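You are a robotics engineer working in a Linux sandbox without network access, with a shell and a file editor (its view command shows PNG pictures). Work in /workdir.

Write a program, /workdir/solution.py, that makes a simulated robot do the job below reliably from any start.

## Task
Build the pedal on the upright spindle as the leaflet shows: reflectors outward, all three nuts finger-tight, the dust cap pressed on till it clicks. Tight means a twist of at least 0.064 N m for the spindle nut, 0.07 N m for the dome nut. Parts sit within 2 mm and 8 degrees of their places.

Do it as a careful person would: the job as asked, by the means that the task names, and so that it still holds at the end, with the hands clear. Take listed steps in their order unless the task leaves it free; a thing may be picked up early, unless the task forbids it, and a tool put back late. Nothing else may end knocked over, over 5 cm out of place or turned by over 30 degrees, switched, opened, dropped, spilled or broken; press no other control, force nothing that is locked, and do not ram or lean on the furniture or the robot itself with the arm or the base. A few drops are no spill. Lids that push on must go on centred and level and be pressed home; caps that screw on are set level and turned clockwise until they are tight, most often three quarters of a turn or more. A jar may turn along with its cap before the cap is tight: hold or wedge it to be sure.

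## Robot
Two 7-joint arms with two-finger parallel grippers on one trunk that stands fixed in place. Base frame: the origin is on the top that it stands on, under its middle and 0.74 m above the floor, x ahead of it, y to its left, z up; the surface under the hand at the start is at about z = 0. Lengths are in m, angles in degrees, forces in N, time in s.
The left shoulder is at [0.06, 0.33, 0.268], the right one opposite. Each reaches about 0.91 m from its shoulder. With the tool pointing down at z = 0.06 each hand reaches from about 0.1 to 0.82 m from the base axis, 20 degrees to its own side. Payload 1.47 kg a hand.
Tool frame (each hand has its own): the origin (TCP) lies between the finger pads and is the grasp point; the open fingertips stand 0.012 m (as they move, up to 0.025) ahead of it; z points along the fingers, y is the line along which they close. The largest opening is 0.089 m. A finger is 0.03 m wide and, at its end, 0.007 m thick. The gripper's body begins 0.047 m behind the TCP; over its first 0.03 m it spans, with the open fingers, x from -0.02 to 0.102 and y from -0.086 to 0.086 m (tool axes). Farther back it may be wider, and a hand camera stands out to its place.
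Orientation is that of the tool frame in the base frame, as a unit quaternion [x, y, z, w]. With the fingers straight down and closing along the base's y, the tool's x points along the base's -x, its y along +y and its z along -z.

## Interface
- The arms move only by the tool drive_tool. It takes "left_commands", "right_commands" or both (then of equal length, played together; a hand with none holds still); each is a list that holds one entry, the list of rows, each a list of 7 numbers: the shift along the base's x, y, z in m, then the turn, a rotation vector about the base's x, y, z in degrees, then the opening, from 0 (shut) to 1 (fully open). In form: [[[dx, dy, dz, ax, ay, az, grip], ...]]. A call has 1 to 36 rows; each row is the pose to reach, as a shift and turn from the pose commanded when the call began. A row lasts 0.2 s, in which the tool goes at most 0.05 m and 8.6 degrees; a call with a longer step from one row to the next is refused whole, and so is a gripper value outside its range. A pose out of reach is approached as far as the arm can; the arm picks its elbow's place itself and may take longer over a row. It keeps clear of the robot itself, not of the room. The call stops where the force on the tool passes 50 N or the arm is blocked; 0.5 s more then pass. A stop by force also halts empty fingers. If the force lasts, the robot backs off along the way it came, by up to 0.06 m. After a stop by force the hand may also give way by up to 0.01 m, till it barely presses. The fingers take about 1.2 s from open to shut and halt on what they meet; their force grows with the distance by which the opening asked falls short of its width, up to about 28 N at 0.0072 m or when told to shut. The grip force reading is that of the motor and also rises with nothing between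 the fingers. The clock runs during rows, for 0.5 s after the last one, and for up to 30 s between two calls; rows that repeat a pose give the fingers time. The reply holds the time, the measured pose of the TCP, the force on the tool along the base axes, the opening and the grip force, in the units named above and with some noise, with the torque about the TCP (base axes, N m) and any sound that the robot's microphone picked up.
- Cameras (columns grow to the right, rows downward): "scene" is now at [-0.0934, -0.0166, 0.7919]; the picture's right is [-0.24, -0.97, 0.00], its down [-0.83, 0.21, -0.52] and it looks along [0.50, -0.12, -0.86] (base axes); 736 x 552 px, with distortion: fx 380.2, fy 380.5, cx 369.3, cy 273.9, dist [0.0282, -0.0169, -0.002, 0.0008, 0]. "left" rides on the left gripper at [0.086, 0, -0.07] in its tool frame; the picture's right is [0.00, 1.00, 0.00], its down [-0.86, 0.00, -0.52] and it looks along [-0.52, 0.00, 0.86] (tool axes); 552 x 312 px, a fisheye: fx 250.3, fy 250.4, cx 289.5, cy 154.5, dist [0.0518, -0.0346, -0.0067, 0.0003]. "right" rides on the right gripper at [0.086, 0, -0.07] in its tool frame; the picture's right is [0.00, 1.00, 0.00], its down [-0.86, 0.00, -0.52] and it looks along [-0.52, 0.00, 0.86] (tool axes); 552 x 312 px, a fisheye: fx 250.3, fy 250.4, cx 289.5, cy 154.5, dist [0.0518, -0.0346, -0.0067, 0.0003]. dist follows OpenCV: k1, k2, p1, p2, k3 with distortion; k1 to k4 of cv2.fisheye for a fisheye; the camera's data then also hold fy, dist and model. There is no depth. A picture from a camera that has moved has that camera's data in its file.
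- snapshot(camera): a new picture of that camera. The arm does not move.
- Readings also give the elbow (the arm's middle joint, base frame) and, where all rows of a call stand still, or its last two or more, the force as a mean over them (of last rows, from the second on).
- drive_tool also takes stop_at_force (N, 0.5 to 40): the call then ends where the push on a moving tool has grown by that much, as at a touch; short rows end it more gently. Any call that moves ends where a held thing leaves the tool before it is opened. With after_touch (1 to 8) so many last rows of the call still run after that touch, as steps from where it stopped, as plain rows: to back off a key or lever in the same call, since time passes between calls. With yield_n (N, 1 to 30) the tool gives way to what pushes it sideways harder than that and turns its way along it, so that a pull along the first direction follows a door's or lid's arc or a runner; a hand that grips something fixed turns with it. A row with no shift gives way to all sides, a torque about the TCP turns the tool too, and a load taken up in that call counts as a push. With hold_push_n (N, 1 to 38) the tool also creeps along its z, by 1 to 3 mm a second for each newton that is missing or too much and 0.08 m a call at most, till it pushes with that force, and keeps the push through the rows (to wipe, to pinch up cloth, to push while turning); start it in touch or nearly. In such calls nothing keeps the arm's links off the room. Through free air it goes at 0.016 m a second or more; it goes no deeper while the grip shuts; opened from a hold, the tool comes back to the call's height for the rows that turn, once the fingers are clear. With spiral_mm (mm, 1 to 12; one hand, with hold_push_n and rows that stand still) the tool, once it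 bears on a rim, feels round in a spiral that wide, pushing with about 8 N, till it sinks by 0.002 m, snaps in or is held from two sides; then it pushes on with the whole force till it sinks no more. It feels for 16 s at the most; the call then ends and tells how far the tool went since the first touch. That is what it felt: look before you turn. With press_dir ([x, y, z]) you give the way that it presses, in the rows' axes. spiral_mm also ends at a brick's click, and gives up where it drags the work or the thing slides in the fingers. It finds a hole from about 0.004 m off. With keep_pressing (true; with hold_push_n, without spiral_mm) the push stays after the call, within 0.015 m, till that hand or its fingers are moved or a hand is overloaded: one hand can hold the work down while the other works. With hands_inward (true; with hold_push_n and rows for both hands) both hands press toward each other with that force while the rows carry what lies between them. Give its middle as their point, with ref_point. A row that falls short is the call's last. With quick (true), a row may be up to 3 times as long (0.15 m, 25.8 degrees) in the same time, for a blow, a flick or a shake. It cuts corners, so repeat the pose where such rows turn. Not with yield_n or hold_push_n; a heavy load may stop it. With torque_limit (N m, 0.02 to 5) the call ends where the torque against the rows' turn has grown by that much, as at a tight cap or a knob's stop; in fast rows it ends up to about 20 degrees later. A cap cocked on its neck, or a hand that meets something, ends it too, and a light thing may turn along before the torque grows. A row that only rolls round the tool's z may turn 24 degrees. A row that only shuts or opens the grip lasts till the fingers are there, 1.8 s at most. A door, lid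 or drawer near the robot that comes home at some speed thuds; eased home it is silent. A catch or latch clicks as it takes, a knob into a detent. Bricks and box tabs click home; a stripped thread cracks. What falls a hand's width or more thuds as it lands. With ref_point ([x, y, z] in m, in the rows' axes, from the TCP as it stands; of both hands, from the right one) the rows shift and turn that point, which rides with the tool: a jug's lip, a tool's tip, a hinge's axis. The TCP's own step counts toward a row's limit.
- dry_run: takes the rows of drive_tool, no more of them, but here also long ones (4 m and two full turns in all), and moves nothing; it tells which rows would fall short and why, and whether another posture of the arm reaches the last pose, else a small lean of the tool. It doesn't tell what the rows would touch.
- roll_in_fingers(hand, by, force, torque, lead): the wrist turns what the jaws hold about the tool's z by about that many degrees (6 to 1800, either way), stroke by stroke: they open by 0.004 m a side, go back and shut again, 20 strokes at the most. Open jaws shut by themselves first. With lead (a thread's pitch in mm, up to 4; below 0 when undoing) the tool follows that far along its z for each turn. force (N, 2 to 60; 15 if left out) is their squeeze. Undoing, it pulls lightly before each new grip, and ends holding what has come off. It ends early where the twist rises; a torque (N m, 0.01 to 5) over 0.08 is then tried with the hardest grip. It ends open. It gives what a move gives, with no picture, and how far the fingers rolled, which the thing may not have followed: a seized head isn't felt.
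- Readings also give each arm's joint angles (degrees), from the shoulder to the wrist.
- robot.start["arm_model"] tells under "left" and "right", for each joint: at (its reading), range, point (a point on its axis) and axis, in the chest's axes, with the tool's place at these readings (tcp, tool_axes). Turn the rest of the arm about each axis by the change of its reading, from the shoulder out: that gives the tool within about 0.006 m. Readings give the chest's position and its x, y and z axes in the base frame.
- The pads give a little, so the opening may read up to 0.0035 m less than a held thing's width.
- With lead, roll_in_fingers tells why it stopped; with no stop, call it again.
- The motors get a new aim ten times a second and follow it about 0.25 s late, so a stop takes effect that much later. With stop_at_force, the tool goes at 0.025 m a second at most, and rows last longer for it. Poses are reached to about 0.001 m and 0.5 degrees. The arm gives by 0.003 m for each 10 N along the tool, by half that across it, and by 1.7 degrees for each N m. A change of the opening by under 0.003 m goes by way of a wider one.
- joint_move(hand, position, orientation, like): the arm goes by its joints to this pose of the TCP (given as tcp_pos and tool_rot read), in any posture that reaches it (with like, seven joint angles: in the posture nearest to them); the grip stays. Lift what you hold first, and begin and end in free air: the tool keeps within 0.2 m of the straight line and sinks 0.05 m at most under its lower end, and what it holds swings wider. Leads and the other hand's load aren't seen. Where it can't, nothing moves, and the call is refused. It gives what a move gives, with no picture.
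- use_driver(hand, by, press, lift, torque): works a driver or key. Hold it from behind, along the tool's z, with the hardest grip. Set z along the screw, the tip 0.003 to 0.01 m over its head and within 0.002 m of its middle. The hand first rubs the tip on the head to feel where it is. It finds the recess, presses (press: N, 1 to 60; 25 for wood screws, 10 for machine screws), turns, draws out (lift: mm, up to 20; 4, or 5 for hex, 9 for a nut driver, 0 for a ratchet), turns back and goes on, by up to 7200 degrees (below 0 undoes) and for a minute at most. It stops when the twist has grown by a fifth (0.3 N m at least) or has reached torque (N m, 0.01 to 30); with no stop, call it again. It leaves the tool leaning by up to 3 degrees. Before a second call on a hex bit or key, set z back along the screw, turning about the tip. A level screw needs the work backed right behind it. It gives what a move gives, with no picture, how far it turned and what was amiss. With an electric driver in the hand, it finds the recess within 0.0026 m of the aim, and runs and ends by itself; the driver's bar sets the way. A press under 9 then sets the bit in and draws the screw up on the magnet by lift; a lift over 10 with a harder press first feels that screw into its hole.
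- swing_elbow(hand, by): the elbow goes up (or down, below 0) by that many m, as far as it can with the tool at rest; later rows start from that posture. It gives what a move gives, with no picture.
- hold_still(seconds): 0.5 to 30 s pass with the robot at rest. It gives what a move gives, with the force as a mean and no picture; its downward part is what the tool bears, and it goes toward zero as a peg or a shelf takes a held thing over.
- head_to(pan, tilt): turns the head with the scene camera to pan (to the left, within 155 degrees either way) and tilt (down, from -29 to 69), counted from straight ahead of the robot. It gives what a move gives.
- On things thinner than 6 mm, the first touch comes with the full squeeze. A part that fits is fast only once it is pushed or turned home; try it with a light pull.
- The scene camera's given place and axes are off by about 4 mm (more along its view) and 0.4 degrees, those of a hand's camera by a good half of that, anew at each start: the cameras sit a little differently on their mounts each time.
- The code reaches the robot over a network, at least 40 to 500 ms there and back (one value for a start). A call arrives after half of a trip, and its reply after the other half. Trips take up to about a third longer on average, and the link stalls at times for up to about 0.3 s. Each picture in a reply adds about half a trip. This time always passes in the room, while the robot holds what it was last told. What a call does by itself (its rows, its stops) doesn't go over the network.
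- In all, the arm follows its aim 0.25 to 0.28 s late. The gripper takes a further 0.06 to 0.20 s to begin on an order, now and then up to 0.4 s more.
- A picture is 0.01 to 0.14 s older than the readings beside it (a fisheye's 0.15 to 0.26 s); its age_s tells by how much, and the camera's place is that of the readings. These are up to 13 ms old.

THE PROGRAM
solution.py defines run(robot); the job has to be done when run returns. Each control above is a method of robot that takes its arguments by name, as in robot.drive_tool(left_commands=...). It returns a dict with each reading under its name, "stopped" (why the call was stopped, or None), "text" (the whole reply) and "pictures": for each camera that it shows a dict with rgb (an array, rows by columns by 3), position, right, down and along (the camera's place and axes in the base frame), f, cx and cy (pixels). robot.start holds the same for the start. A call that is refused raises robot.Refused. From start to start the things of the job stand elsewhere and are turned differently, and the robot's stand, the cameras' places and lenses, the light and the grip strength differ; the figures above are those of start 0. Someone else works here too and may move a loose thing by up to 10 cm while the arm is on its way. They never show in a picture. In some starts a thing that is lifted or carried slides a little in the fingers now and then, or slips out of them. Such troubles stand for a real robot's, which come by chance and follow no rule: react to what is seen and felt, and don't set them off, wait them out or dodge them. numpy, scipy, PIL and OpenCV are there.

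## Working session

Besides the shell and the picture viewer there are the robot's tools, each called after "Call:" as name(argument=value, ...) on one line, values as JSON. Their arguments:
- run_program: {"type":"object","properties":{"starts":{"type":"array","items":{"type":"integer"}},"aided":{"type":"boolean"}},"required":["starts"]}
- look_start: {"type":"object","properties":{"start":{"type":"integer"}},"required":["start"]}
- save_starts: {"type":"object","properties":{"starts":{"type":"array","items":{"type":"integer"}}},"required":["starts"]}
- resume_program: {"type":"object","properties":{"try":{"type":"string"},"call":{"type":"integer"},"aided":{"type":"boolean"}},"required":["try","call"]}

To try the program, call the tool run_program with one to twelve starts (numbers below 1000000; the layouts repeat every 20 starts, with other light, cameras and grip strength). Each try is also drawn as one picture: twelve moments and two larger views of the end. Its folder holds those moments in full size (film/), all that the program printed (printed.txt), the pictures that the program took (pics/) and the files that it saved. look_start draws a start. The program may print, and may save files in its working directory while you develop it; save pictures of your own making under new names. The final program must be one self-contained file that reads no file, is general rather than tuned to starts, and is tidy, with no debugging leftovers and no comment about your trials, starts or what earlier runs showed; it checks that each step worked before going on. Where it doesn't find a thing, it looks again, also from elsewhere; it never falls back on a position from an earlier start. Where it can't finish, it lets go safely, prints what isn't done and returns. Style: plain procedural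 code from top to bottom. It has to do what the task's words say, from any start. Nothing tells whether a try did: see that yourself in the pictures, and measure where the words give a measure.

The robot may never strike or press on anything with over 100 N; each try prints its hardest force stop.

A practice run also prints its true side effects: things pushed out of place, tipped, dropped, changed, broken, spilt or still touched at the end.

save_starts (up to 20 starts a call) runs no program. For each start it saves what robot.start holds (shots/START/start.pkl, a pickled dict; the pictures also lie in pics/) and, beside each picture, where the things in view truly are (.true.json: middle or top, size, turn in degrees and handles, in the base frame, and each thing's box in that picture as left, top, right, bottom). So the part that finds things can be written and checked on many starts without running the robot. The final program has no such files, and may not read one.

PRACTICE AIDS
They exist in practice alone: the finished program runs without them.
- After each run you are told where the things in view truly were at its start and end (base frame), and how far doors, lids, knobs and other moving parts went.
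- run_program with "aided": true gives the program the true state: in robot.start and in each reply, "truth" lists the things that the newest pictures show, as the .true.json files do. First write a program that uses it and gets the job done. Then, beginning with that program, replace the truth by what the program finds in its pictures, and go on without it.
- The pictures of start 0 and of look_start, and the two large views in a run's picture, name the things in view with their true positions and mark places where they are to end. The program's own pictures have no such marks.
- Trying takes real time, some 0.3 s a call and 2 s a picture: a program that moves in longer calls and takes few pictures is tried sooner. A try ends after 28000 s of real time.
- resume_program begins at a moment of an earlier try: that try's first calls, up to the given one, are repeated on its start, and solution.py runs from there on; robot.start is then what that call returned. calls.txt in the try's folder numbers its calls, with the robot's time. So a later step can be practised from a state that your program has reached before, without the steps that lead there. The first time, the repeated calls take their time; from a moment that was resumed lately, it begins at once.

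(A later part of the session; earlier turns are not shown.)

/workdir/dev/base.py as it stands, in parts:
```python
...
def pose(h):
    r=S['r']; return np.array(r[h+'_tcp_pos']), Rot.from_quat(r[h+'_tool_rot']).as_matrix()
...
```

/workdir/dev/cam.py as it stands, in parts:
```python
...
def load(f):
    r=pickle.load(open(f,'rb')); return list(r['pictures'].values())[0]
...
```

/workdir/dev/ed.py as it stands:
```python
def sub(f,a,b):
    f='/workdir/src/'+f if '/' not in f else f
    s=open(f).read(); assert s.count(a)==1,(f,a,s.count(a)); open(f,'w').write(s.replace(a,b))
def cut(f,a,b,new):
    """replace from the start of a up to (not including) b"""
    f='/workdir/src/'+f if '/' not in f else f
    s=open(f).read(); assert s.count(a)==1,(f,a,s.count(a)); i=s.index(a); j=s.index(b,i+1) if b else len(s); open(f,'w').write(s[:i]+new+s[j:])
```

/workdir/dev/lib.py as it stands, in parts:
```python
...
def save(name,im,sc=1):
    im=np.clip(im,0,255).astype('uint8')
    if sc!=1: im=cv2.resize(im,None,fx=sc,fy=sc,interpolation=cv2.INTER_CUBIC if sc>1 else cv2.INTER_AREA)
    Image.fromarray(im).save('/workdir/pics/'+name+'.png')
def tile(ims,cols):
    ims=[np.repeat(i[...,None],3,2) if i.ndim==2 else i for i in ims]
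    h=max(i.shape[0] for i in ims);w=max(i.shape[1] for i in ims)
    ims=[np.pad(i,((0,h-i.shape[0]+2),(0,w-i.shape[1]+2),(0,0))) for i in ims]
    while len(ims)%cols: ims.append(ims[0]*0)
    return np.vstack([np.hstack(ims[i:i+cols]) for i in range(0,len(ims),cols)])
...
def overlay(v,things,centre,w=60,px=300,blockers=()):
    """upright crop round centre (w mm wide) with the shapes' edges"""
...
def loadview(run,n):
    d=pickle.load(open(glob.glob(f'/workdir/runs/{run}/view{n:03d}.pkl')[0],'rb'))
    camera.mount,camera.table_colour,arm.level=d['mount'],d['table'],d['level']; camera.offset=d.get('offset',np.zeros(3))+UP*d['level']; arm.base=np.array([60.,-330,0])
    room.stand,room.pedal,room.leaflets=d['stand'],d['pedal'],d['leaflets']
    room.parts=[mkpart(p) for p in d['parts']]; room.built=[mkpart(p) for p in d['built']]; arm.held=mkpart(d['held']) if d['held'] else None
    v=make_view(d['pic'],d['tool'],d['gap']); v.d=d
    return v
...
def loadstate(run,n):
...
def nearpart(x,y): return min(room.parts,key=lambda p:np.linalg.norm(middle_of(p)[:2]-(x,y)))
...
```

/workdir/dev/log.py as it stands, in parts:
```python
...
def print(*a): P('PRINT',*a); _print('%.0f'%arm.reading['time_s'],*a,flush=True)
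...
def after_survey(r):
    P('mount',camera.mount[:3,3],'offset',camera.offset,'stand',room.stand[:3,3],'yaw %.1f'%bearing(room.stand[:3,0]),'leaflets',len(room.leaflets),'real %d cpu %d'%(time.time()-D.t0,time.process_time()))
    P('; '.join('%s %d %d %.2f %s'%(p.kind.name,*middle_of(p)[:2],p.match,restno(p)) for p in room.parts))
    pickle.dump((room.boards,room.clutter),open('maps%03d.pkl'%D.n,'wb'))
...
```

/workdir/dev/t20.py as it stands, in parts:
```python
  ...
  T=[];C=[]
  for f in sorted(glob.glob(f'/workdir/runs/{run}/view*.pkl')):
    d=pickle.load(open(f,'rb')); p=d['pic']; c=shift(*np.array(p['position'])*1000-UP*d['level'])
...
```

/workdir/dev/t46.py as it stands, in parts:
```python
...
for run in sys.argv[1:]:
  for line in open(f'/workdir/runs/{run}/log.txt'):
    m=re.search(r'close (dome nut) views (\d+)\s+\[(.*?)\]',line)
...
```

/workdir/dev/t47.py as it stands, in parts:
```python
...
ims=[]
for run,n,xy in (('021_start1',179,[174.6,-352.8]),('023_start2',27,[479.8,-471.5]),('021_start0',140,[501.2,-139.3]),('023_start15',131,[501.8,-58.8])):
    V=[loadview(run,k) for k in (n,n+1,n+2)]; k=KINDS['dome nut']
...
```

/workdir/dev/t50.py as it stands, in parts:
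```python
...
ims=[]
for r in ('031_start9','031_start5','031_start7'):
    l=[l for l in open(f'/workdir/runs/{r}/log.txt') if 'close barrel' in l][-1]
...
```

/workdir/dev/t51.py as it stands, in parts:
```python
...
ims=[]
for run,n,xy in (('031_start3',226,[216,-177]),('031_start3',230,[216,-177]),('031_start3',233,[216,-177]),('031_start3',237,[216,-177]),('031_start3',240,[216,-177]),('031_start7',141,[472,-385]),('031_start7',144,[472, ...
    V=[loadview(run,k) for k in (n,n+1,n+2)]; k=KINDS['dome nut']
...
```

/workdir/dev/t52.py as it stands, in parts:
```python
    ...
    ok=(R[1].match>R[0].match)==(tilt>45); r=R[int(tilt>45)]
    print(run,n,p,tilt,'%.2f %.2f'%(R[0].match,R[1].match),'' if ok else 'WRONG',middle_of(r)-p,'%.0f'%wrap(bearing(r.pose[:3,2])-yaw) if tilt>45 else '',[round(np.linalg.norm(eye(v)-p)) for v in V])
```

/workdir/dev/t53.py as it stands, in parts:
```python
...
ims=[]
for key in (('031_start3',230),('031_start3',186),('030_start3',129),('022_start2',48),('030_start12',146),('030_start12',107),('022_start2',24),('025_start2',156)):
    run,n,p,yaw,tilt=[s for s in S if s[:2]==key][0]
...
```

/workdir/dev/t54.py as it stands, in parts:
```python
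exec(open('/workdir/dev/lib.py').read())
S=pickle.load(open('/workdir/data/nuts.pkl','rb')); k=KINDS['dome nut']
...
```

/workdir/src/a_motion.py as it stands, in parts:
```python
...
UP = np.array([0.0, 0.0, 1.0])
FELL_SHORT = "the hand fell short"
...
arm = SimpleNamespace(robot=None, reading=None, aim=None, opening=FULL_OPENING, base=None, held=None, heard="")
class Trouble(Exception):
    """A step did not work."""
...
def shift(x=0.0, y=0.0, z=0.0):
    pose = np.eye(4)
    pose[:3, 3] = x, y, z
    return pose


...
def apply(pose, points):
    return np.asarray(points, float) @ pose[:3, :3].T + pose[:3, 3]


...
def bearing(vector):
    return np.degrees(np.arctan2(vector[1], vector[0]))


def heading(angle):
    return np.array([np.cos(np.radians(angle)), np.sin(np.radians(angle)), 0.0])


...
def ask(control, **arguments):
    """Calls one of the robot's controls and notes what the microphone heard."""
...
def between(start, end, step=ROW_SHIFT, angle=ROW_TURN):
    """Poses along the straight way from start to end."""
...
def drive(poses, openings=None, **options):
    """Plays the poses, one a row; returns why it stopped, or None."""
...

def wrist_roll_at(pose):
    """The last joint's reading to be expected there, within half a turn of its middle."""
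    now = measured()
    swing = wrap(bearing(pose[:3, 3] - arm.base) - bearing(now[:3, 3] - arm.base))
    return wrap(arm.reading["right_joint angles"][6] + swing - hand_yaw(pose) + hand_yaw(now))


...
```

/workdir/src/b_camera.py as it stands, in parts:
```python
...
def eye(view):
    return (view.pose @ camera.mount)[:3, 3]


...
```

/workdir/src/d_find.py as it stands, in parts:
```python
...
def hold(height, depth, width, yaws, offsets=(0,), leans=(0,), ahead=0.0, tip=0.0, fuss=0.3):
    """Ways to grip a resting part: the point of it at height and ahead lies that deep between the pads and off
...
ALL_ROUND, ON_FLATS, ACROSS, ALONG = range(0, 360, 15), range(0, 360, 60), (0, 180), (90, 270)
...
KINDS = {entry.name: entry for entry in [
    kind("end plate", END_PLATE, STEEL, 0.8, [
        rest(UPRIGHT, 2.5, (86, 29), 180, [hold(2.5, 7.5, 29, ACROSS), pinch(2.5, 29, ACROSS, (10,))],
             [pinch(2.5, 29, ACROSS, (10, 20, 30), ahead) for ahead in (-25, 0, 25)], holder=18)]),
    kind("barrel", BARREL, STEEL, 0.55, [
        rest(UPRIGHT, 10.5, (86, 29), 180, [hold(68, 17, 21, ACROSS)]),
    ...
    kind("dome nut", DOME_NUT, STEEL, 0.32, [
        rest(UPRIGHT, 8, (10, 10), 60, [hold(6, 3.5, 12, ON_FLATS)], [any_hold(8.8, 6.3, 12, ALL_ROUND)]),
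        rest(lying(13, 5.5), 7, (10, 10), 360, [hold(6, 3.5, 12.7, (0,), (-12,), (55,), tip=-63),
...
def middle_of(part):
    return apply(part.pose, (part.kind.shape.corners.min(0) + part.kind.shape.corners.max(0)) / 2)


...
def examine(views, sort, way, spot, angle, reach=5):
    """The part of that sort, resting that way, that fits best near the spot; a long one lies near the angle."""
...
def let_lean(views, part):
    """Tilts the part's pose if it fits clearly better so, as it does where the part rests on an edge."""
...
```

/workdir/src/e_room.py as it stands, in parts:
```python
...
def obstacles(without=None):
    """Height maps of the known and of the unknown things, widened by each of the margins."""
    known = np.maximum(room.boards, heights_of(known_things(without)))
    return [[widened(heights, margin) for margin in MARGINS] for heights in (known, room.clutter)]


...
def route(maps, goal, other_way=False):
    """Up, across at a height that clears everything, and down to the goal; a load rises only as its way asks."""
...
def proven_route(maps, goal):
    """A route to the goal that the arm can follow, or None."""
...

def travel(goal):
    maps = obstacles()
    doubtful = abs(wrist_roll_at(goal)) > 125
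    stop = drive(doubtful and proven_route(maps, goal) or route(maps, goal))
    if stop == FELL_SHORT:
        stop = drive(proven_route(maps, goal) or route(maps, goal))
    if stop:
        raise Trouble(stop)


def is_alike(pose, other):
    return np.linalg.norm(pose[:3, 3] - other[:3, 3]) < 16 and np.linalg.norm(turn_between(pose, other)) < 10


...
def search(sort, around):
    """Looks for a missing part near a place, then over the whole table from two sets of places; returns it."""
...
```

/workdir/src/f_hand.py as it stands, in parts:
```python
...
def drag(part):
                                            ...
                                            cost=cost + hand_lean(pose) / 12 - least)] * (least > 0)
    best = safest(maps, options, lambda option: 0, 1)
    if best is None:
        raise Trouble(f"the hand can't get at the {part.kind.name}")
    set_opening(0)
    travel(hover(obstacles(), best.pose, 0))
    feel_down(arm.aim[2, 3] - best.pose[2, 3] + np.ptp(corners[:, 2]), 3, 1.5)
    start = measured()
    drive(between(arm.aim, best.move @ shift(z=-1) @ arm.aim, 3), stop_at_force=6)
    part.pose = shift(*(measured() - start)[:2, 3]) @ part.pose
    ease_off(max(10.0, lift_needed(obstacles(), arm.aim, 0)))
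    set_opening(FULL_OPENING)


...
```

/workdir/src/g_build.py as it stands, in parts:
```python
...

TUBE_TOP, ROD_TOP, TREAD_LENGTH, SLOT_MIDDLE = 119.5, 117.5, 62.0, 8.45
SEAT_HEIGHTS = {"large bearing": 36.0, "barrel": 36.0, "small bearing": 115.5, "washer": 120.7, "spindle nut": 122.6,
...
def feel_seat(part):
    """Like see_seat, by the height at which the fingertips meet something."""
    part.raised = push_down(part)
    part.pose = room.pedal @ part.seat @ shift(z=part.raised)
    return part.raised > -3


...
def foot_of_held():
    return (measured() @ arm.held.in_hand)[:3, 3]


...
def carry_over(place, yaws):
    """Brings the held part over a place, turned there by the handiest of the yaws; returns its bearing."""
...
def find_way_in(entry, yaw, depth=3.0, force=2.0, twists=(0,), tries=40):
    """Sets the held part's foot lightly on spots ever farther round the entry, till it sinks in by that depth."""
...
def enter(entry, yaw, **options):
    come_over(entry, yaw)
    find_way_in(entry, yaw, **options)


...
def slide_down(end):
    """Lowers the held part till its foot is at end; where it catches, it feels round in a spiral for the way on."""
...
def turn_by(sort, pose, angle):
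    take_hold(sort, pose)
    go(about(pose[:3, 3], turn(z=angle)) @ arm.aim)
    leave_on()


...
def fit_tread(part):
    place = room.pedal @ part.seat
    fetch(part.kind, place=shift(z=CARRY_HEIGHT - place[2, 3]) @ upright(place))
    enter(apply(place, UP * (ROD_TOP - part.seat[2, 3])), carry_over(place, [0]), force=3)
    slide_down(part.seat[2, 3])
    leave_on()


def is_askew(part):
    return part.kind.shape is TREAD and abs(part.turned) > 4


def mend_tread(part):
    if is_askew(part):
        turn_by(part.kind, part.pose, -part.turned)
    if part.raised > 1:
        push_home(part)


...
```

```bash
cd /workdir; export OMP_NUM_THREADS=1 OPENBLAS_NUM_THREADS=1; python3 - <<'E'
exec(open('dev/ed.py').read())
sub('a_motion.py','''def wrist_roll_at(pose):''','''def raise_elbow():
    """Brings the elbow back over the arm; it strays sideways and down as the wrist turns."""
    elbow = np.array(arm.reading["right_elbow"]) * 1000 - arm.base
    if abs(elbow @ heading(bearing(arm.aim[:3, 3] - arm.base) + 90)) > 120:
        arm.reading = ask("swing_elbow", hand="right", by=0.3)


def wrist_roll_at(pose):''')
cut('e_room.py','def travel(goal):','def is_alike','''def follow(poses):
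    """Drives along a route, and raises the elbow before the hand sinks; returns why it stopped, or None."""
    sinks = 1 + max(range(len(poses)), key=lambda k: (round(poses[k][2, 3]), k))
    stop = drive(poses[:sinks])
    if not stop:
        raise_elbow()
    return stop or drive(poses[sinks:])


def travel(goal):
    maps = obstacles()
    doubtful = abs(wrist_roll_at(goal)) > 125
    stop = follow(doubtful and proven_route(maps, goal) or route(maps, goal))
    if stop == FELL_SHORT:
        raise_elbow()
        stop = follow(proven_route(maps, goal) or route(maps, goal))
    if stop:
        raise Trouble(stop)


''')
sub('d_find.py','[hold(6, 3.5, 12, ON_FLATS)]','[hold(6, 3.5, 11, range(30, 360, 60))]')
sub('f_hand.py','drive(between(arm.aim, best.move @ shift(z=-1) @ arm.aim, 3), stop_at_force=6)','drive([arm.aim] * 3 + between(arm.aim, best.move @ arm.aim, 3), hold_push_n=3, press_dir=[0, 0, -1])')
sub('g_build.py','''    enter(apply(place, UP * (ROD_TOP - part.seat[2, 3])), carry_over(place, [0]), force=3)
    slide_down(part.seat[2, 3])
''','''    yaw = carry_over(place, [0])
    enter(apply(place, UP * (ROD_TOP - part.seat[2, 3])), yaw, force=3)
    slide_down(part.seat[2, 3])
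    if foot_of_held()[2] > part.seat[2, 3] + 1.2:
        find_way_in(apply(place, UP * FLANGE_LIP), yaw, 1.4, 4, (0, -2.5, 2.5, -5, 5), 10)
''')
sub('g_build.py','''TUBE_TOP, ROD_TOP, TREAD_LENGTH, SLOT_MIDDLE = 119.5, 117.5, 62.0, 8.45''','''TUBE_TOP, ROD_TOP, TREAD_LENGTH, SLOT_MIDDLE, FLANGE_LIP = 119.5, 117.5, 62.0, 8.45, 2.6''')
sub('g_build.py','''    if is_askew(part):
        turn_by(part.kind, part.pose, -part.turned)
    if part.raised > 1:''','''    """A tread that has turned a little stands on a lip of the flange."""
    if part.raised < 2 * FLANGE_LIP or is_askew(part):
        turn_by(part.kind, part.pose, -part.turned)
    if part.raised > 1:''')
sub('g_build.py','return part.raised > -3','return part.raised > -2.2')
E
grep -h "slid foot" runs/0[23]*/log.txt | awk '{gsub(/[\[\]]/," "); if ($6>40 && $6<55) printf "%s ",$6}'; echo; grep -h "seat view.*dome" runs/0[23]*/log.txt | sed 's/.*raised \([^ ]*\).*/\1/' | tr '\n' ' '; cat dev/mock.py
```

```text
47.2 46.5 46.4 45.8 46.3 46.1 46.4 46.1 45.9 46.5 46.3 45.9 46.2 46.4 46.5 47.2 46.6 46.5 47.8 48.3 
-1.2 -1.0 -0.1 4.5 -0.4 -0.4 6.6 0.4 -0.8 0.3 -1.8 -1.7 -1.7 -1.6 -1.7 -1.2 -2.9 -3.0 -2.9 -2.8 -3.1 -3.0 -0.7 -0.9 -0.7 -0.8 # control-flow smoke test: kinematic robot, vision stubbed
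import sys,os,glob,pickle
os.makedirs('/tmp/mock',exist_ok=True); os.chdir('/tmp/mock')
exec(open('/workdir/solution.py').read().replace('def run(robot):','def run(robot):',1))
d=pickle.load(open('/workdir/runs/018_start0/view021.pkl','rb')); S0=pickle.load(open('/workdir/shots/0/start.pkl','rb'))
def mk(x): k=KINDS[x['kind']]; return SimpleNamespace(kind=k,rest=k.rests[0],pose=x['pose'] if not x['rest'] else shift(*x['pose'][:2,3]),match=1)
class R:
    Refused=RuntimeError
    def __init__(s):
        s.start=S0; s.T=shift(*np.array(S0['right_tcp_pos'])*1000)@turn(y=180); s.o=89; s.t=0; s.n=0; s.tight=0; s.told=89
    def rep(s,stop=None,**k):
        s.n+=1; s.t+=1
        return {**S0,'time_s':s.t,'stopped':stop,'right_tcp_pos':s.T[:3,3]/1000,'right_tool_rot':Rotation.from_matrix(s.T[:3,:3]).as_quat(),'right_opening':s.o/1000,'right_mean force':[0,0,0],'truth':d['truth'],**k}
    def drive_tool(s,right_commands=None,**k):
        if not right_commands: return s.rep()
        rows=np.array(right_commands[0]); assert 1<=len(rows)<=36
        prev=np.zeros(7)
        for r in rows:
            a=np.linalg.norm(turn_between(turn(*prev[3:6]),turn(*r[3:6])))
            assert np.linalg.norm(r[:3]-prev[:3])<=0.05*(3 if k.get('quick') else 1) and a<=8.6*(3 if k.get('quick') else 1),(r,prev); prev=r
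        r=rows[-1]; p=s.T[:3,3]+r[:3]*1000; s.T=turn(*r[3:6])@s.T; s.T[:3,3]=p
        o=r[6]*89; pre=max(rows[:,6]*89) or s.told
        s.o=o if o>0 else s.o if pre==0 else 11 if round(pre) in (16,17) else max(pre-FINGER_ROOM,0); s.told=o
        if 'torque_limit' in k:
            s.tight+=1
            if s.tight%22 in(0,21):
                s.T=s.T@turn(z=-rows[-1][5]*-1*0)  ; p=s.T[:3,3].copy(); s.T=turn(*-r[3:6]*0.9)@s.T; s.T[:3,3]=p
                return s.rep('the torque grew',right_wrist_torque=[0,0,0.12])
        return s.rep(**({'heard':'snap'} if k.get('hold_push_n',0)>15 else {}))
    def dry_run(s,**k): assert len(k['right_commands'][0])<=36; return {}
    def hold_still(s,**k): return s.rep()
    def snapshot(s,camera):
        c=s.T@inverse(d['tool'])@shift(*np.array(d['pic']['position'])*1000); A=s.T[:3,:3]@d['tool'][:3,:3].T
        return s.rep(pictures={'right':{**d['pic'],'position':c[:3,3]/1000,**{k:A@d['pic'][k] for k in('right','down','along')}}})
    def roll_in_fingers(s,**k): s.o=21; s.T[2,3]-=8; return s.rep('the twist at the wrist rose to the torque asked for',**{'fingers rolled':900})
def survey():
    camera.table_colour=d['table']; room.stand=room.pedal=d['stand']; room.leaflets=d['leaflets']; room.parts=[mk(x) for x in d['parts']]
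    room.boards,room.clutter=pickle.load(open('/workdir/runs/018_start0/maps.pkl','rb'))
_fit=fit
def fit(views,shape,placed,spreads,*a,**k): return placed(*np.zeros(len(spreads)))
def edge_match(views,shape,pose,moves=np.zeros((1,3)),blockers=()):
    return 0.7-0.01*np.linalg.norm(moves,axis=1)
def examine(views,sort,way,spot,angle,reach=5):
    p=min([p for p in room.parts if p.kind is sort],key=lambda p:np.linalg.norm(middle_of(p)[:2]-spot))
    return SimpleNamespace(kind=sort,rest=way,pose=p.pose,match=1.0*(way is sort.rests[0]))
def tone_shown(*a): return 1
_pd=push_down
def push_down(*a): _pd(*a); return 0
def develop(view): view.open_sight=np.ones(view.rgb.shape[:2],np.float32)
r=R()
if len(sys.argv)>1:
    import cProfile,pstats; cProfile.run('run(r)','/tmp/prof'); pstats.Stats('/tmp/prof').sort_stats('cumtime').print_stats(28)
else: run(r)
print('calls',r.n)
```

```bash
cd /workdir; sed -i 's/return part.raised > -2.2/return part.raised > -2.4/' src/g_build.py; cat dev/drops.py; for s in 3 9 12 19; do echo == $s; cut -c1-170 runs/030_start$s/printed.txt; done
```

```text
# ======================================================== DEV: drop statistics
def all_truth():
    T=ask('snapshot',camera='scene')['truth']+ask('snapshot',camera='right')['truth']
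    return T
class Spy2(Spy):
    def __getattr__(s,n):
        if n=='snapshot':
            def f(**k):
                r=s.r.snapshot(**k)
                if r.get('truth'): D.truth=r['truth']
                if k['camera']=='right': D.pic=r['pictures']['right']
                return r
            return f
        return Spy.__getattr__(s,n)
def run(robot):
    robot=Spy2(robot); rng=np.random.default_rng()
    arm.robot, arm.reading, arm.held = robot, robot.start, None
    arm.aim, arm.opening = measured(), FULL_OPENING
    arm.base = np.array(robot.start["arm_model"]["right"]["point"][0]) * 1000
    park_left_hand(); survey(); room.pedal=room.stand@turn(z=90)
    fallen=[]; out=[]
    for name,side,*_ in STEPS:
      try:
        if not any(p.kind.name==name for p in room.parts): continue
        part=fetch(KINDS[name]); origin=middle_of(part)
        seat=room.pedal@seat_of(name,side)
        poses=[holding_at([*seat[:2,3],CARRY_HEIGHT],y) for y in (range(0,360,15) if not part.rest.period else bearing(seat[:3,0])+np.array([0,180]))]
        goal=min(poses,key=wrist_cost)
        low=rng.random()<0.5
        maps=obstacles(); way=route(maps,goal)
        if not low:
            start=shift(z=goal[2,3]-arm.aim[2,3])@arm.aim
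            way=through(arm.aim,[start]+way_across(start,goal))
        k=int(rng.integers(1,len(way)+1)); g=gap(); arm.held=None
        foot=(way[min(k,len(way)-1)]@part.in_hand)[:3,3]
        way=(way+[way[-1]]*3)[:k+3]
        drive(way,[arm.opening]*(k-1)+[g+14]*(len(way)-k+1))
        set_opening(FULL_OPENING); rise(max(1,260-arm.aim[2,3]))
        T=[t for t in all_truth() if t['name']==TN.get(name,name)]
        known=[middle_of(p) for p in room.parts if p.kind.name==name]+[c for n,c in fallen if n==name]
        T=[t for t in T if all(np.linalg.norm(np.array(t['centre'])*1000-c)>6 for c in known)]
        if not T:
            print('DROP',name,'low' if low else 'high','from',foot,'NOT SEEN'); continue
        t=T[0]; c=np.array(t['centre'])*1000; fallen.append((name,c))
        blob=shift(*c[:2])
        size=np.ptp(part.kind.shape.corners,axis=0).max()
        room.clutter=np.maximum(room.clutter,heights_of([(make_shape([cylinder(size,0,min(2*c[2],c[2]+size/2),corners=8)]),blob)]))
        n=D.n; views_of(np.array([*c[:2],min(2*c[2],c[2]+size/2)]),3,60)
        print('DROP',name,'low' if low else 'high','from',foot,'to',c,'dist %.0f'%np.linalg.norm((c-foot)[:2]),'yaw',t['yaw'],'tilt',t['tilt'],'views',n)
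      except Trouble as e:
        print('TROUBLE',name,e); free_hand()
        for p in [p for p in room.parts if p.kind.name==name][:1]: forget(p)
    print('final views',D.n); set_opening(FULL_OPENING); views_from_above(SURVEY)
    print('END real %d cpu %d'%(time.time()-D.t0,time.process_time()))
== 3
186 DROP large bearing high from [308.1  -0.9 118. ] to [308.  -2.  25.] dist 1 yaw -91.0 tilt 0 views 26
235 DROP barrel high from [ 286.9 -145.9  112.7] to [ 286. -125.   42.] dist 21 yaw 12.0 tilt 0 views 34
333 DROP small bearing low from [ 333.5 -123.6  150. ] to [325. -62.  18.] dist 62 yaw 104.0 tilt 90 views 48
391 DROP washer high from [ 348.1 -180.2  153. ] to [ 348. -151.    7.] dist 29 yaw -18.0 tilt 180 views 56
437 DROP spindle nut high from [ 364.8 -100.8  153. ] to [396. -59.  13.] dist 52 yaw 14.0 tilt 180 views 64
487 DROP tread low from [ 358.  -151.2  150. ] to [ 399. -177.   15.] dist 48 yaw 153.0 tilt 90 views 72
546 DROP tread high from [ 323.1 -182.3  153. ] to [  61. -242.   12.] dist 269 yaw 16.0 tilt 90 views 80
596 DROP reflector low from [ 395.6 -318.9   91. ] to [ 365. -225.   14.] dist 99 yaw -90.0 tilt 114 views 88
642 DROP reflector low from [ 391.  -278.8   48. ] to [ 387. -325.   12.] dist 46 yaw 173.0 tilt 90 views 96
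738 DROP end plate low from [273.3 -90.  104.1] to [259. -81.   8.] dist 17 yaw 44.0 tilt 170 views 110
805 DROP dome nut high from [ 355.8 -149.   153. ] to [ 302. -158.    6.] dist 55 yaw 162.0 tilt 90 views 121
857 DROP dome nut low from [ 360.8 -233.   146.9] to [ 436. -197.    6.] dist 83 yaw 144.0 tilt 90 views 129
987 DROP dust cap high from [ 333.5 -123.6  153. ] to [443. -60.  22.] dist 127 yaw 62.0 tilt 90 views 146
987 final views 149
1060 END real 1035 cpu 103
== 9
214 DROP large bearing high from [ 194.3 -222.   153. ] to [ 213. -251.   13.] dist 34 yaw 175.0 tilt 180 views 26
271 DROP barrel low from [ 263.9 -449.2  142.1] to [ 250. -441.   43.] dist 16 yaw -71.0 tilt 5 views 34
334 DROP small bearing low from [ 347.8 -379.8  154.2] to [ 320. -359.   14.] dist 35 yaw 164.0 tilt 90 views 42
374 DROP washer high from [ 347.8 -379.8  153. ] NOT SEEN
414 DROP spindle nut low from [ 347.8 -379.8  153. ] NOT SEEN
456 DROP tread low from [ 320.  -446.8  150. ] NOT SEEN
519 DROP tread high from [ 347.8 -408.8  153. ] to [ 268. -329.   18.] dist 113 yaw -86.0 tilt 96 views 65
574 DROP reflector high from [ 384.7 -524.9  153. ] to [ 422. -500.   12.] dist 45 yaw -180.0 tilt 90 views 73
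630 DROP reflector high from [ 381.1 -502.5  153. ] to [ 412. -502.   19.] dist 31 yaw 171.0 tilt 105 views 81
685 DROP end plate high from [ 326.2 -535.5  153. ] to [ 331. -535.   19.] dist 5 yaw -90.0 tilt 0 views 89
743 DROP dome nut low from [ 368.8 -377.5  150. ] to [ 379. -392.   13.] dist 18 yaw -29.0 tilt 0 views 97
804 DROP dome nut low from [ 344.9 -434.2  146.2] to [ 350. -423.   13.] dist 12 yaw -104.0 tilt 0 views 105
1424 TROUBLE dust cap a dust cap was not found
1431 final views 202
1512 END real 1361 cpu 220
== 12
188 DROP large bearing high from [320.9 -53.4 153. ] to [301. -13.  13.] dist 45 yaw -100.0 tilt 0 views 26
233 DROP barrel low from [ 261.  -101.9  103.5] to [ 256. -143.   42.] dist 41 yaw 116.0 tilt 0 views 34
280 DROP small bearing high from [306.6 -87.9 153. ] to [286. -59.  25.] dist 36 yaw -90.0 tilt 0 views 42
336 DROP washer low from [ 348.2 -179.9  153. ] to [ 357. -126.    1.] dist 55 yaw -62.0 tilt 0 views 50
379 DROP spindle nut low from [348.1 -69.5  55.4] to [331. -41.  13.] dist 33 yaw 161.0 tilt 180 views 58
432 DROP tread high from [ 348.3 -150.9  153. ] to [ 297. -175.   12.] dist 57 yaw -7.0 tilt 90 views 66
526 DROP tread low from [ 310.2 -450.2   40.6] to [ 290. -478.   31.] dist 34 yaw 60.0 tilt 0 views 80
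574 DROP reflector low from [ 367.4 -177.5  150. ] to [ 413. -208.    8.] dist 55 yaw 69.0 tilt 90 views 88
622 DROP reflector high from [ 395.9 -307.8  153. ] to [ 478. -239.    2.] dist 107 yaw 12.0 tilt 90 views 96
673 DROP end plate high from [ 348.2 -179.9  153. ] to [ 234. -252.    1.] dist 135 yaw -161.0 tilt 180 views 104
806 DROP dome nut low from [184.5 -46.4  55.2] to [171. -44.   7.] dist 14 yaw -150.0 tilt 0 views 124
916 DROP dome nut low from [230.5 -73.2 104. ] to [160. -38.   7.] dist 79 yaw -170.0 tilt 0 views 146
954 Trying again: a finger met something beside the dust cap.
1068 DROP dust cap high from [322. -95. 153.] to [361. -45.  20.] dist 63 yaw 131.0 tilt 180 views 173
1068 final views 176
1139 END real 1096 cpu 106
== 19
215 DROP large bearing high from [ 346.7 -198.7  153. ] to [ 349. -161.    3.] dist 38 yaw -119.0 tilt 0 views 26
273 DROP barrel high from [495.1 -71.7 153. ] to [492. -72.  42.] dist 3 yaw 92.0 tilt 0 views 34
327 DROP small bearing low from [ 348.3 -230.1  153. ] to [ 342. -193.    9.] dist 38 yaw 106.0 tilt 180 views 42
385 DROP washer low from [ 348.3 -230.1  153. ] to [ 348. -229.  129.] dist 1 yaw -129.0 tilt 41 views 50
440 DROP spindle nut high from [ 345.4 -109.   117.8] to [376. -96.  13.] dist 33 yaw -13.0 tilt 180 views 58
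497 DROP tread high from [ 291. -208.  153.] to [ 351. -349.   19.] dist 153 yaw 60.0 tilt 97 views 66
554 DROP tread low from [ 348.3 -259.1  153. ] to [ 280. -306.   12.] dist 83 yaw -160.0 tilt 90 views 74
611 DROP reflector low from [ 384.4 -390.2   91. ] to [ 396. -386.   12.] dist 12 yaw -70.0 tilt 90 views 82
666 DROP reflector high from [ 373.7 -391.7  153. ] to [ 415. -394.   14.] dist 41 yaw 164.0 tilt 94 views 90
732 DROP end plate high from [ 352.9 -283.6  153. ] to [ 354. -305.    1.] dist 21 yaw 3.0 tilt 0 views 98
761 Trying again: a finger met something beside the dome nut.
819 DROP dome nut high from [ 396. -296.  153.] to [ 499. -372.    6.] dist 128 yaw -26.0 tilt 90 views 110
926 DROP dome nut low from [ 312.1 -212.   156.5] to [ 298. -197.    7.] dist 21 yaw 17.0 tilt 0 views 124
1085 DROP dust cap high from [ 312.8 -165.6  153. ] to [ 313. -159.   10.] dist 7 yaw 59.0 tilt 0 views 141
1085 final views 144
1165 END real 1051 cpu 90
```

```bash
cd /workdir; export OMP_NUM_THREADS=1 OPENBLAS_NUM_THREADS=1; cat > dev/dropset.py <<'E'
import re
def drops():
    out=[]
    for s in (3,9,12,19):
        for line in open(f'/workdir/runs/030_start{s}/printed.txt'):
            m=re.search(r'DROP (.*) (low|high) from.* to \[(.*?)\] dist \d+ yaw (\S+) tilt (\S+) views (\d+)',line)
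            if m: out.append((f'030_start{s}',int(m[6]),m[1],np.array(m[3].split(),float),float(m[4]),float(m[5])))
    return out
E
cat > dev/t55.py <<'E'
exec(open('/workdir/dev/lib.py').read()); exec(open('/workdir/dev/dropset.py').read())
ims=[]
for run,n,name,c,yaw,tilt in drops():
    if name in('dome nut',): continue
    loadstate(run,n); V=[loadview(run,j) for j in (n,n+1,n+2)]; k=KINDS[name]
    best=None
    for way in k.rests:
        for a in (np.arange(0,180,15) if way.footprint[0]>50 else [0]):
            r=examine(V,k,way,c[:2]+[1,-1],a,4)
            if best is None or r.match>best.match: best=r
    m0=best.match; let_lean(V,best)
    err=middle_of(best)-c; t=np.degrees(np.arccos(best.pose[2,2]))
    bad=np.abs(err).max()>1.5 or best.match<0.7
    print(run,n,name,c,tilt,'rest',[r is best.rest for r in k.rests].index(True),'%.2f %.2f'%(m0,best.match),err,'%.0f'%t,'BAD' if bad else '')
    if bad: ims+=[overlay(v,[(k.shape,best.pose)],c,max(45,1.3*np.ptp(k.shape.corners,axis=0).max()),260) for v in V]
save('a',tile(ims,6))
E
python3 dev/t55.py
```

```text
030_start3 26 large bearing [308.  -2.  25.] 0.0 rest 0 1.70 1.70 [-0.   -0.81  0.  ] 0 
030_start3 34 barrel [ 286. -125.   42.] 0.0 rest 0 1.23 1.23 [ 0.69  0.07 -0.25] 0 
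030_start3 48 small bearing [325. -62.  18.] 90.0 rest 1 0.90 0.90 [-0.33  0.03  0.  ] 90 
030_start3 56 washer [ 348. -151.    7.] 180.0 rest 0 1.53 1.53 [ 0.    0.32 -0.1 ] 0 
030_start3 64 spindle nut [396. -59.  13.] 180.0 rest 0 1.25 1.25 [ 0.59 -0.05  0.25] 0 
030_start3 72 tread [ 399. -177.   15.] 90.0 rest 1 0.45 0.92 [ 0.12 -0.67  0.33] 90 
030_start3 80 tread [  61. -242.   12.] 90.0 rest 1 1.07 1.07 [-0.02 -0.36  0.  ] 90 
030_start3 88 reflector [ 365. -225.   14.] 114.0 rest 1 0.76 1.15 [-0.46 -3.31 -0.49] 75 BAD
030_start3 96 reflector [ 387. -325.   12.] 90.0 rest 1 1.41 1.41 [-0.42 -0.45 -0.5 ] 90 
030_start3 110 end plate [259. -81.   8.] 170.0 rest 0 0.59 1.01 [0.57 0.05 0.27] 10 
030_start3 146 dust cap [443. -60.  22.] 90.0 rest 1 0.74 0.74 [-0.09 -0.82  0.5 ] 90 
030_start9 26 large bearing [ 213. -251.   13.] 180.0 rest 0 1.88 1.88 [-0.53  0.26 -0.  ] 0 
030_start9 34 barrel [ 250. -441.   43.] 5.0 rest 0 0.67 1.22 [ 0.08 -0.09 -0.79] 4 
030_start9 42 small bearing [ 320. -359.   14.] 90.0 rest 1 0.86 0.86 [-0.69  0.43 -0.  ] 90 
030_start9 65 tread [ 268. -329.   18.] 96.0 rest 1 0.57 0.92 [-0.79  0.27  0.53] 83 
030_start9 73 reflector [ 422. -500.   12.] 90.0 rest 1 1.71 1.71 [-0.49  0.05 -0.5 ] 90 
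030_start9 81 reflector [ 412. -502.   19.] 105.0 rest 1 0.94 0.94 [-0.54 -5.04 -7.5 ] 90 BAD
030_start9 89 end plate [ 331. -535.   19.] 0.0 rest 0 1.01 1.01 [-0.23 -0.11  0.25] 0 
030_start12 26 large bearing [301. -13.  13.] 0.0 rest 0 1.80 1.80 [-0.15  0.47  0.  ] 0 
030_start12 34 barrel [ 256. -143.   42.] 0.0 rest 0 1.19 1.19 [-0.18 -0.14 -0.25] 0 
030_start12 42 small bearing [286. -59.  25.] 0.0 rest 0 1.09 1.09 [ 0.39  0.16 -0.5 ] 0 
030_start12 50 washer [ 357. -126.    1.] 0.0 rest 0 1.49 1.49 [-0.47  0.36 -0.1 ] 0 
030_start12 58 spindle nut [331. -41.  13.] 180.0 rest 0 1.21 1.21 [-0.16  0.07  0.25] 0 
030_start12 66 tread [ 297. -175.   12.] 90.0 rest 1 0.93 0.93 [ 0.37 -0.03 -0.  ] 90 
030_start12 80 tread [ 290. -478.   31.] 0.0 rest 0 1.15 1.15 [0.53 0.7  0.  ] 0 
030_start12 88 reflector [ 413. -208.    8.] 90.0 rest 1 0.70 0.70 [3.4  4.04 3.5 ] 90 BAD
030_start12 96 reflector [ 478. -239.    2.] 90.0 rest 1 1.76 1.76 [-0.36 -0.04 -0.5 ] 90 
030_start12 104 end plate [ 234. -252.    1.] 180.0 rest 0 0.82 0.82 [-0.25 -0.31  0.25] 0 
030_start12 173 dust cap [361. -45.  20.] 180.0 rest 0 0.81 0.81 [-0.42 -0.56 -0.25] 0 
030_start19 26 large bearing [ 349. -161.    3.] 0.0 rest 0 1.99 1.99 [-0.16 -0.75  0.  ] 0 
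030_start19 34 barrel [492. -72.  42.] 0.0 rest 0 1.20 1.20 [ 0.43 -0.87 -0.25] 0 
030_start19 42 small bearing [ 342. -193.    9.] 180.0 rest 0 1.28 1.28 [-0.07 -0.65 -0.5 ] 0 
030_start19 50 washer [ 348. -229.  129.] 41.0 rest 0 0.54 0.54 [  -0.87    1.73 -106.1 ] 0 BAD
030_start19 58 spindle nut [376. -96.  13.] 180.0 rest 0 1.36 1.36 [-0.47 -0.15  0.25] 0 
030_start19 66 tread [ 351. -349.   19.] 97.0 rest 1 0.57 1.07 [-0.17 -0.16 -0.9 ] 97 
030_start19 74 tread [ 280. -306.   12.] 90.0 rest 1 1.05 1.05 [ 0.16 -0.94 -0.  ] 90 
030_start19 82 reflector [ 396. -386.   12.] 90.0 rest 1 1.53 1.53 [ 0.15 -0.64 -0.5 ] 90 
030_start19 90 reflector [ 415. -394.   14.] 94.0 rest 1 1.46 1.46 [-0.45 -1.48 -2.5 ] 90 BAD
030_start19 98 end plate [ 354. -305.    1.] 0.0 rest 0 0.98 0.98 [ 0.53 -0.76  0.25] 0 
030_start19 141 dust cap [ 313. -159.   10.] 0.0 rest 0 1.01 1.01 [ 0.33 -0.1  -0.25] 0 
```

View /workdir/pics/a.png

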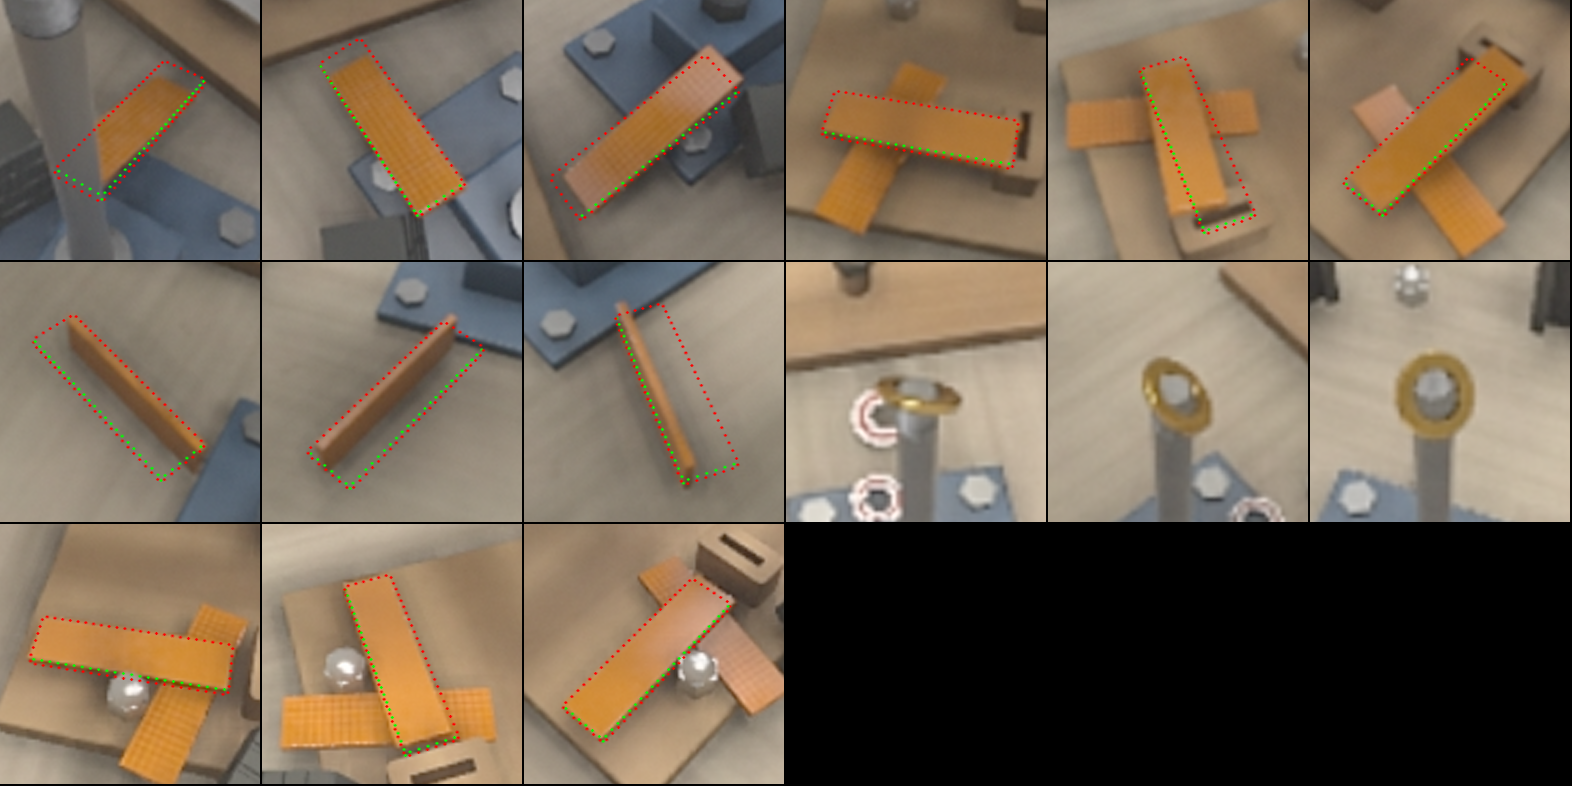

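```bash
cd /workdir; export OMP_NUM_THREADS=1 OPENBLAS_NUM_THREADS=1; cat > dev/t56.py <<'E'
exec(open('/workdir/dev/lib.py').read())
import re
ims=[]
for run in ('031_start3','031_start5','031_start7'):
    for l in open(f'/workdir/runs/{run}/log.txt'):
        m=re.search(r'close reflector views (\d+) n \d+\s+\[(.*?)\]',l)
        if m:
            n=int(m[1]); c=np.array(m[2].split(),float)
            for j in range(n,n+4):
                v=loadview(run,j); p=nearpart(*c[:2]); t=min([t for t in v.d['truth'] if 'reflector' in t['name']],key=lambda t:np.linalg.norm(np.array(t['centre'])*1000-c))
                side=(eye(v)-c)@heading(t['yaw'])
                im=overlay(v,[],c+UP*8,50,260).astype('uint8'); cv2.putText(im,'%d'%side,(5,20),0,0.7,(255,255,255),2); ims.append(im)
save('a',tile(ims,6))
E
python3 dev/t56.py
```

```text
(no output)
```

View /workdir/pics/a.png

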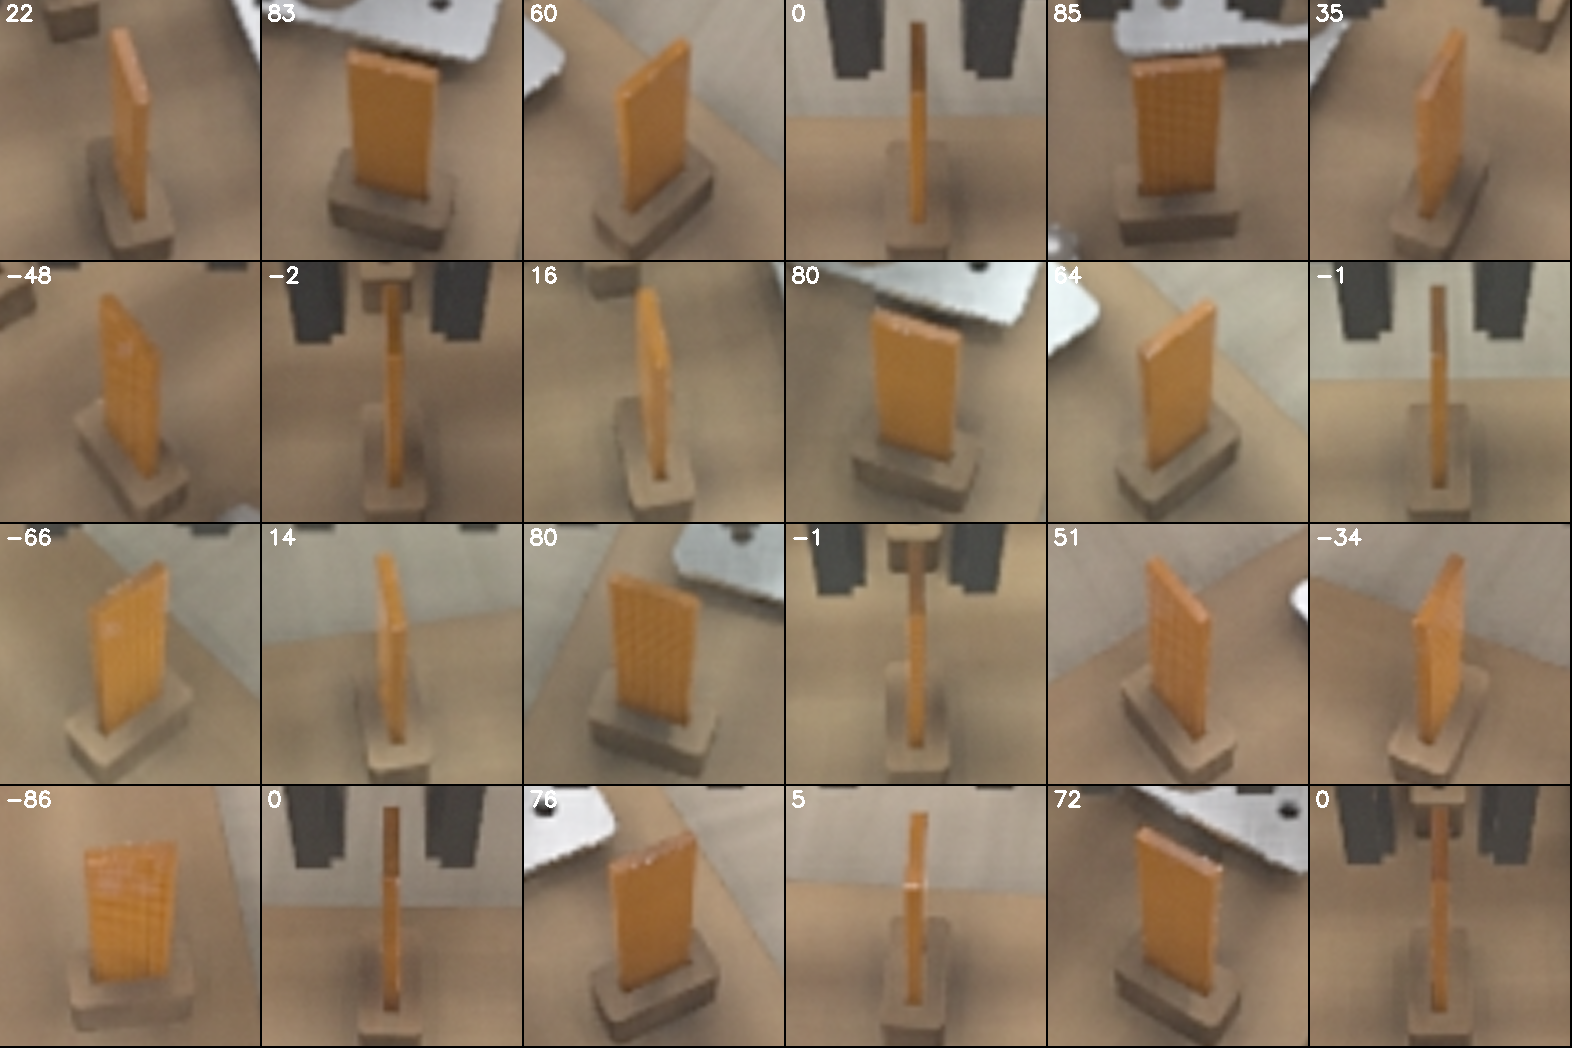

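```bash
cd /workdir; export OMP_NUM_THREADS=1 OPENBLAS_NUM_THREADS=1; cat > dev/t56.py <<'E'
exec(open('/workdir/dev/lib.py').read())
import re
ims=[]
for run in ('031_start3','031_start5','031_start7','023_start16','025_start2','021_start0'):
    cands={}
    fs=sorted(glob.glob(f'/workdir/runs/{run}/view*.pkl'))
    first=[t for f in fs[:15] for t in pickle.load(open(f,'rb'))['truth'] if 'reflector' in t['name']]
    C=sorted({tuple(t['centre']):t['yaw'] for t in first}.items())
    for f in fs[21:]:
        d=pickle.load(open(f,'rb')); e=np.array(d['pic']['position'])*1000
        for k,(c,yaw) in enumerate(C):
            if any(np.allclose(t['centre'],c,atol=0.002) for t in d['truth']):
                w=e-np.array(c)*1000; s=w@heading(yaw); q=abs(s)/np.linalg.norm(w)**3
                key=(k,s>0)
                if q>cands.get(key,(0,))[0]: cands[key]=(q,int(f[-7:-4]),s,c)
    for key in product(range(2),(False,True)):
        if key not in cands: ims.append(np.zeros((260,260,3))); continue
        q,n,s,c=cands[key]; v=loadview(run,n)
        im=overlay(v,[],np.array(c)*1000+UP*8,50,260).astype('uint8'); cv2.putText(im,'%s %d %d'%(run[-2:],key[0],s),(5,20),0,0.7,(255,255,255),2); ims.append(im)
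save('a',tile(ims,4))
E
python3 dev/t56.py
```

```text
(no output)
```

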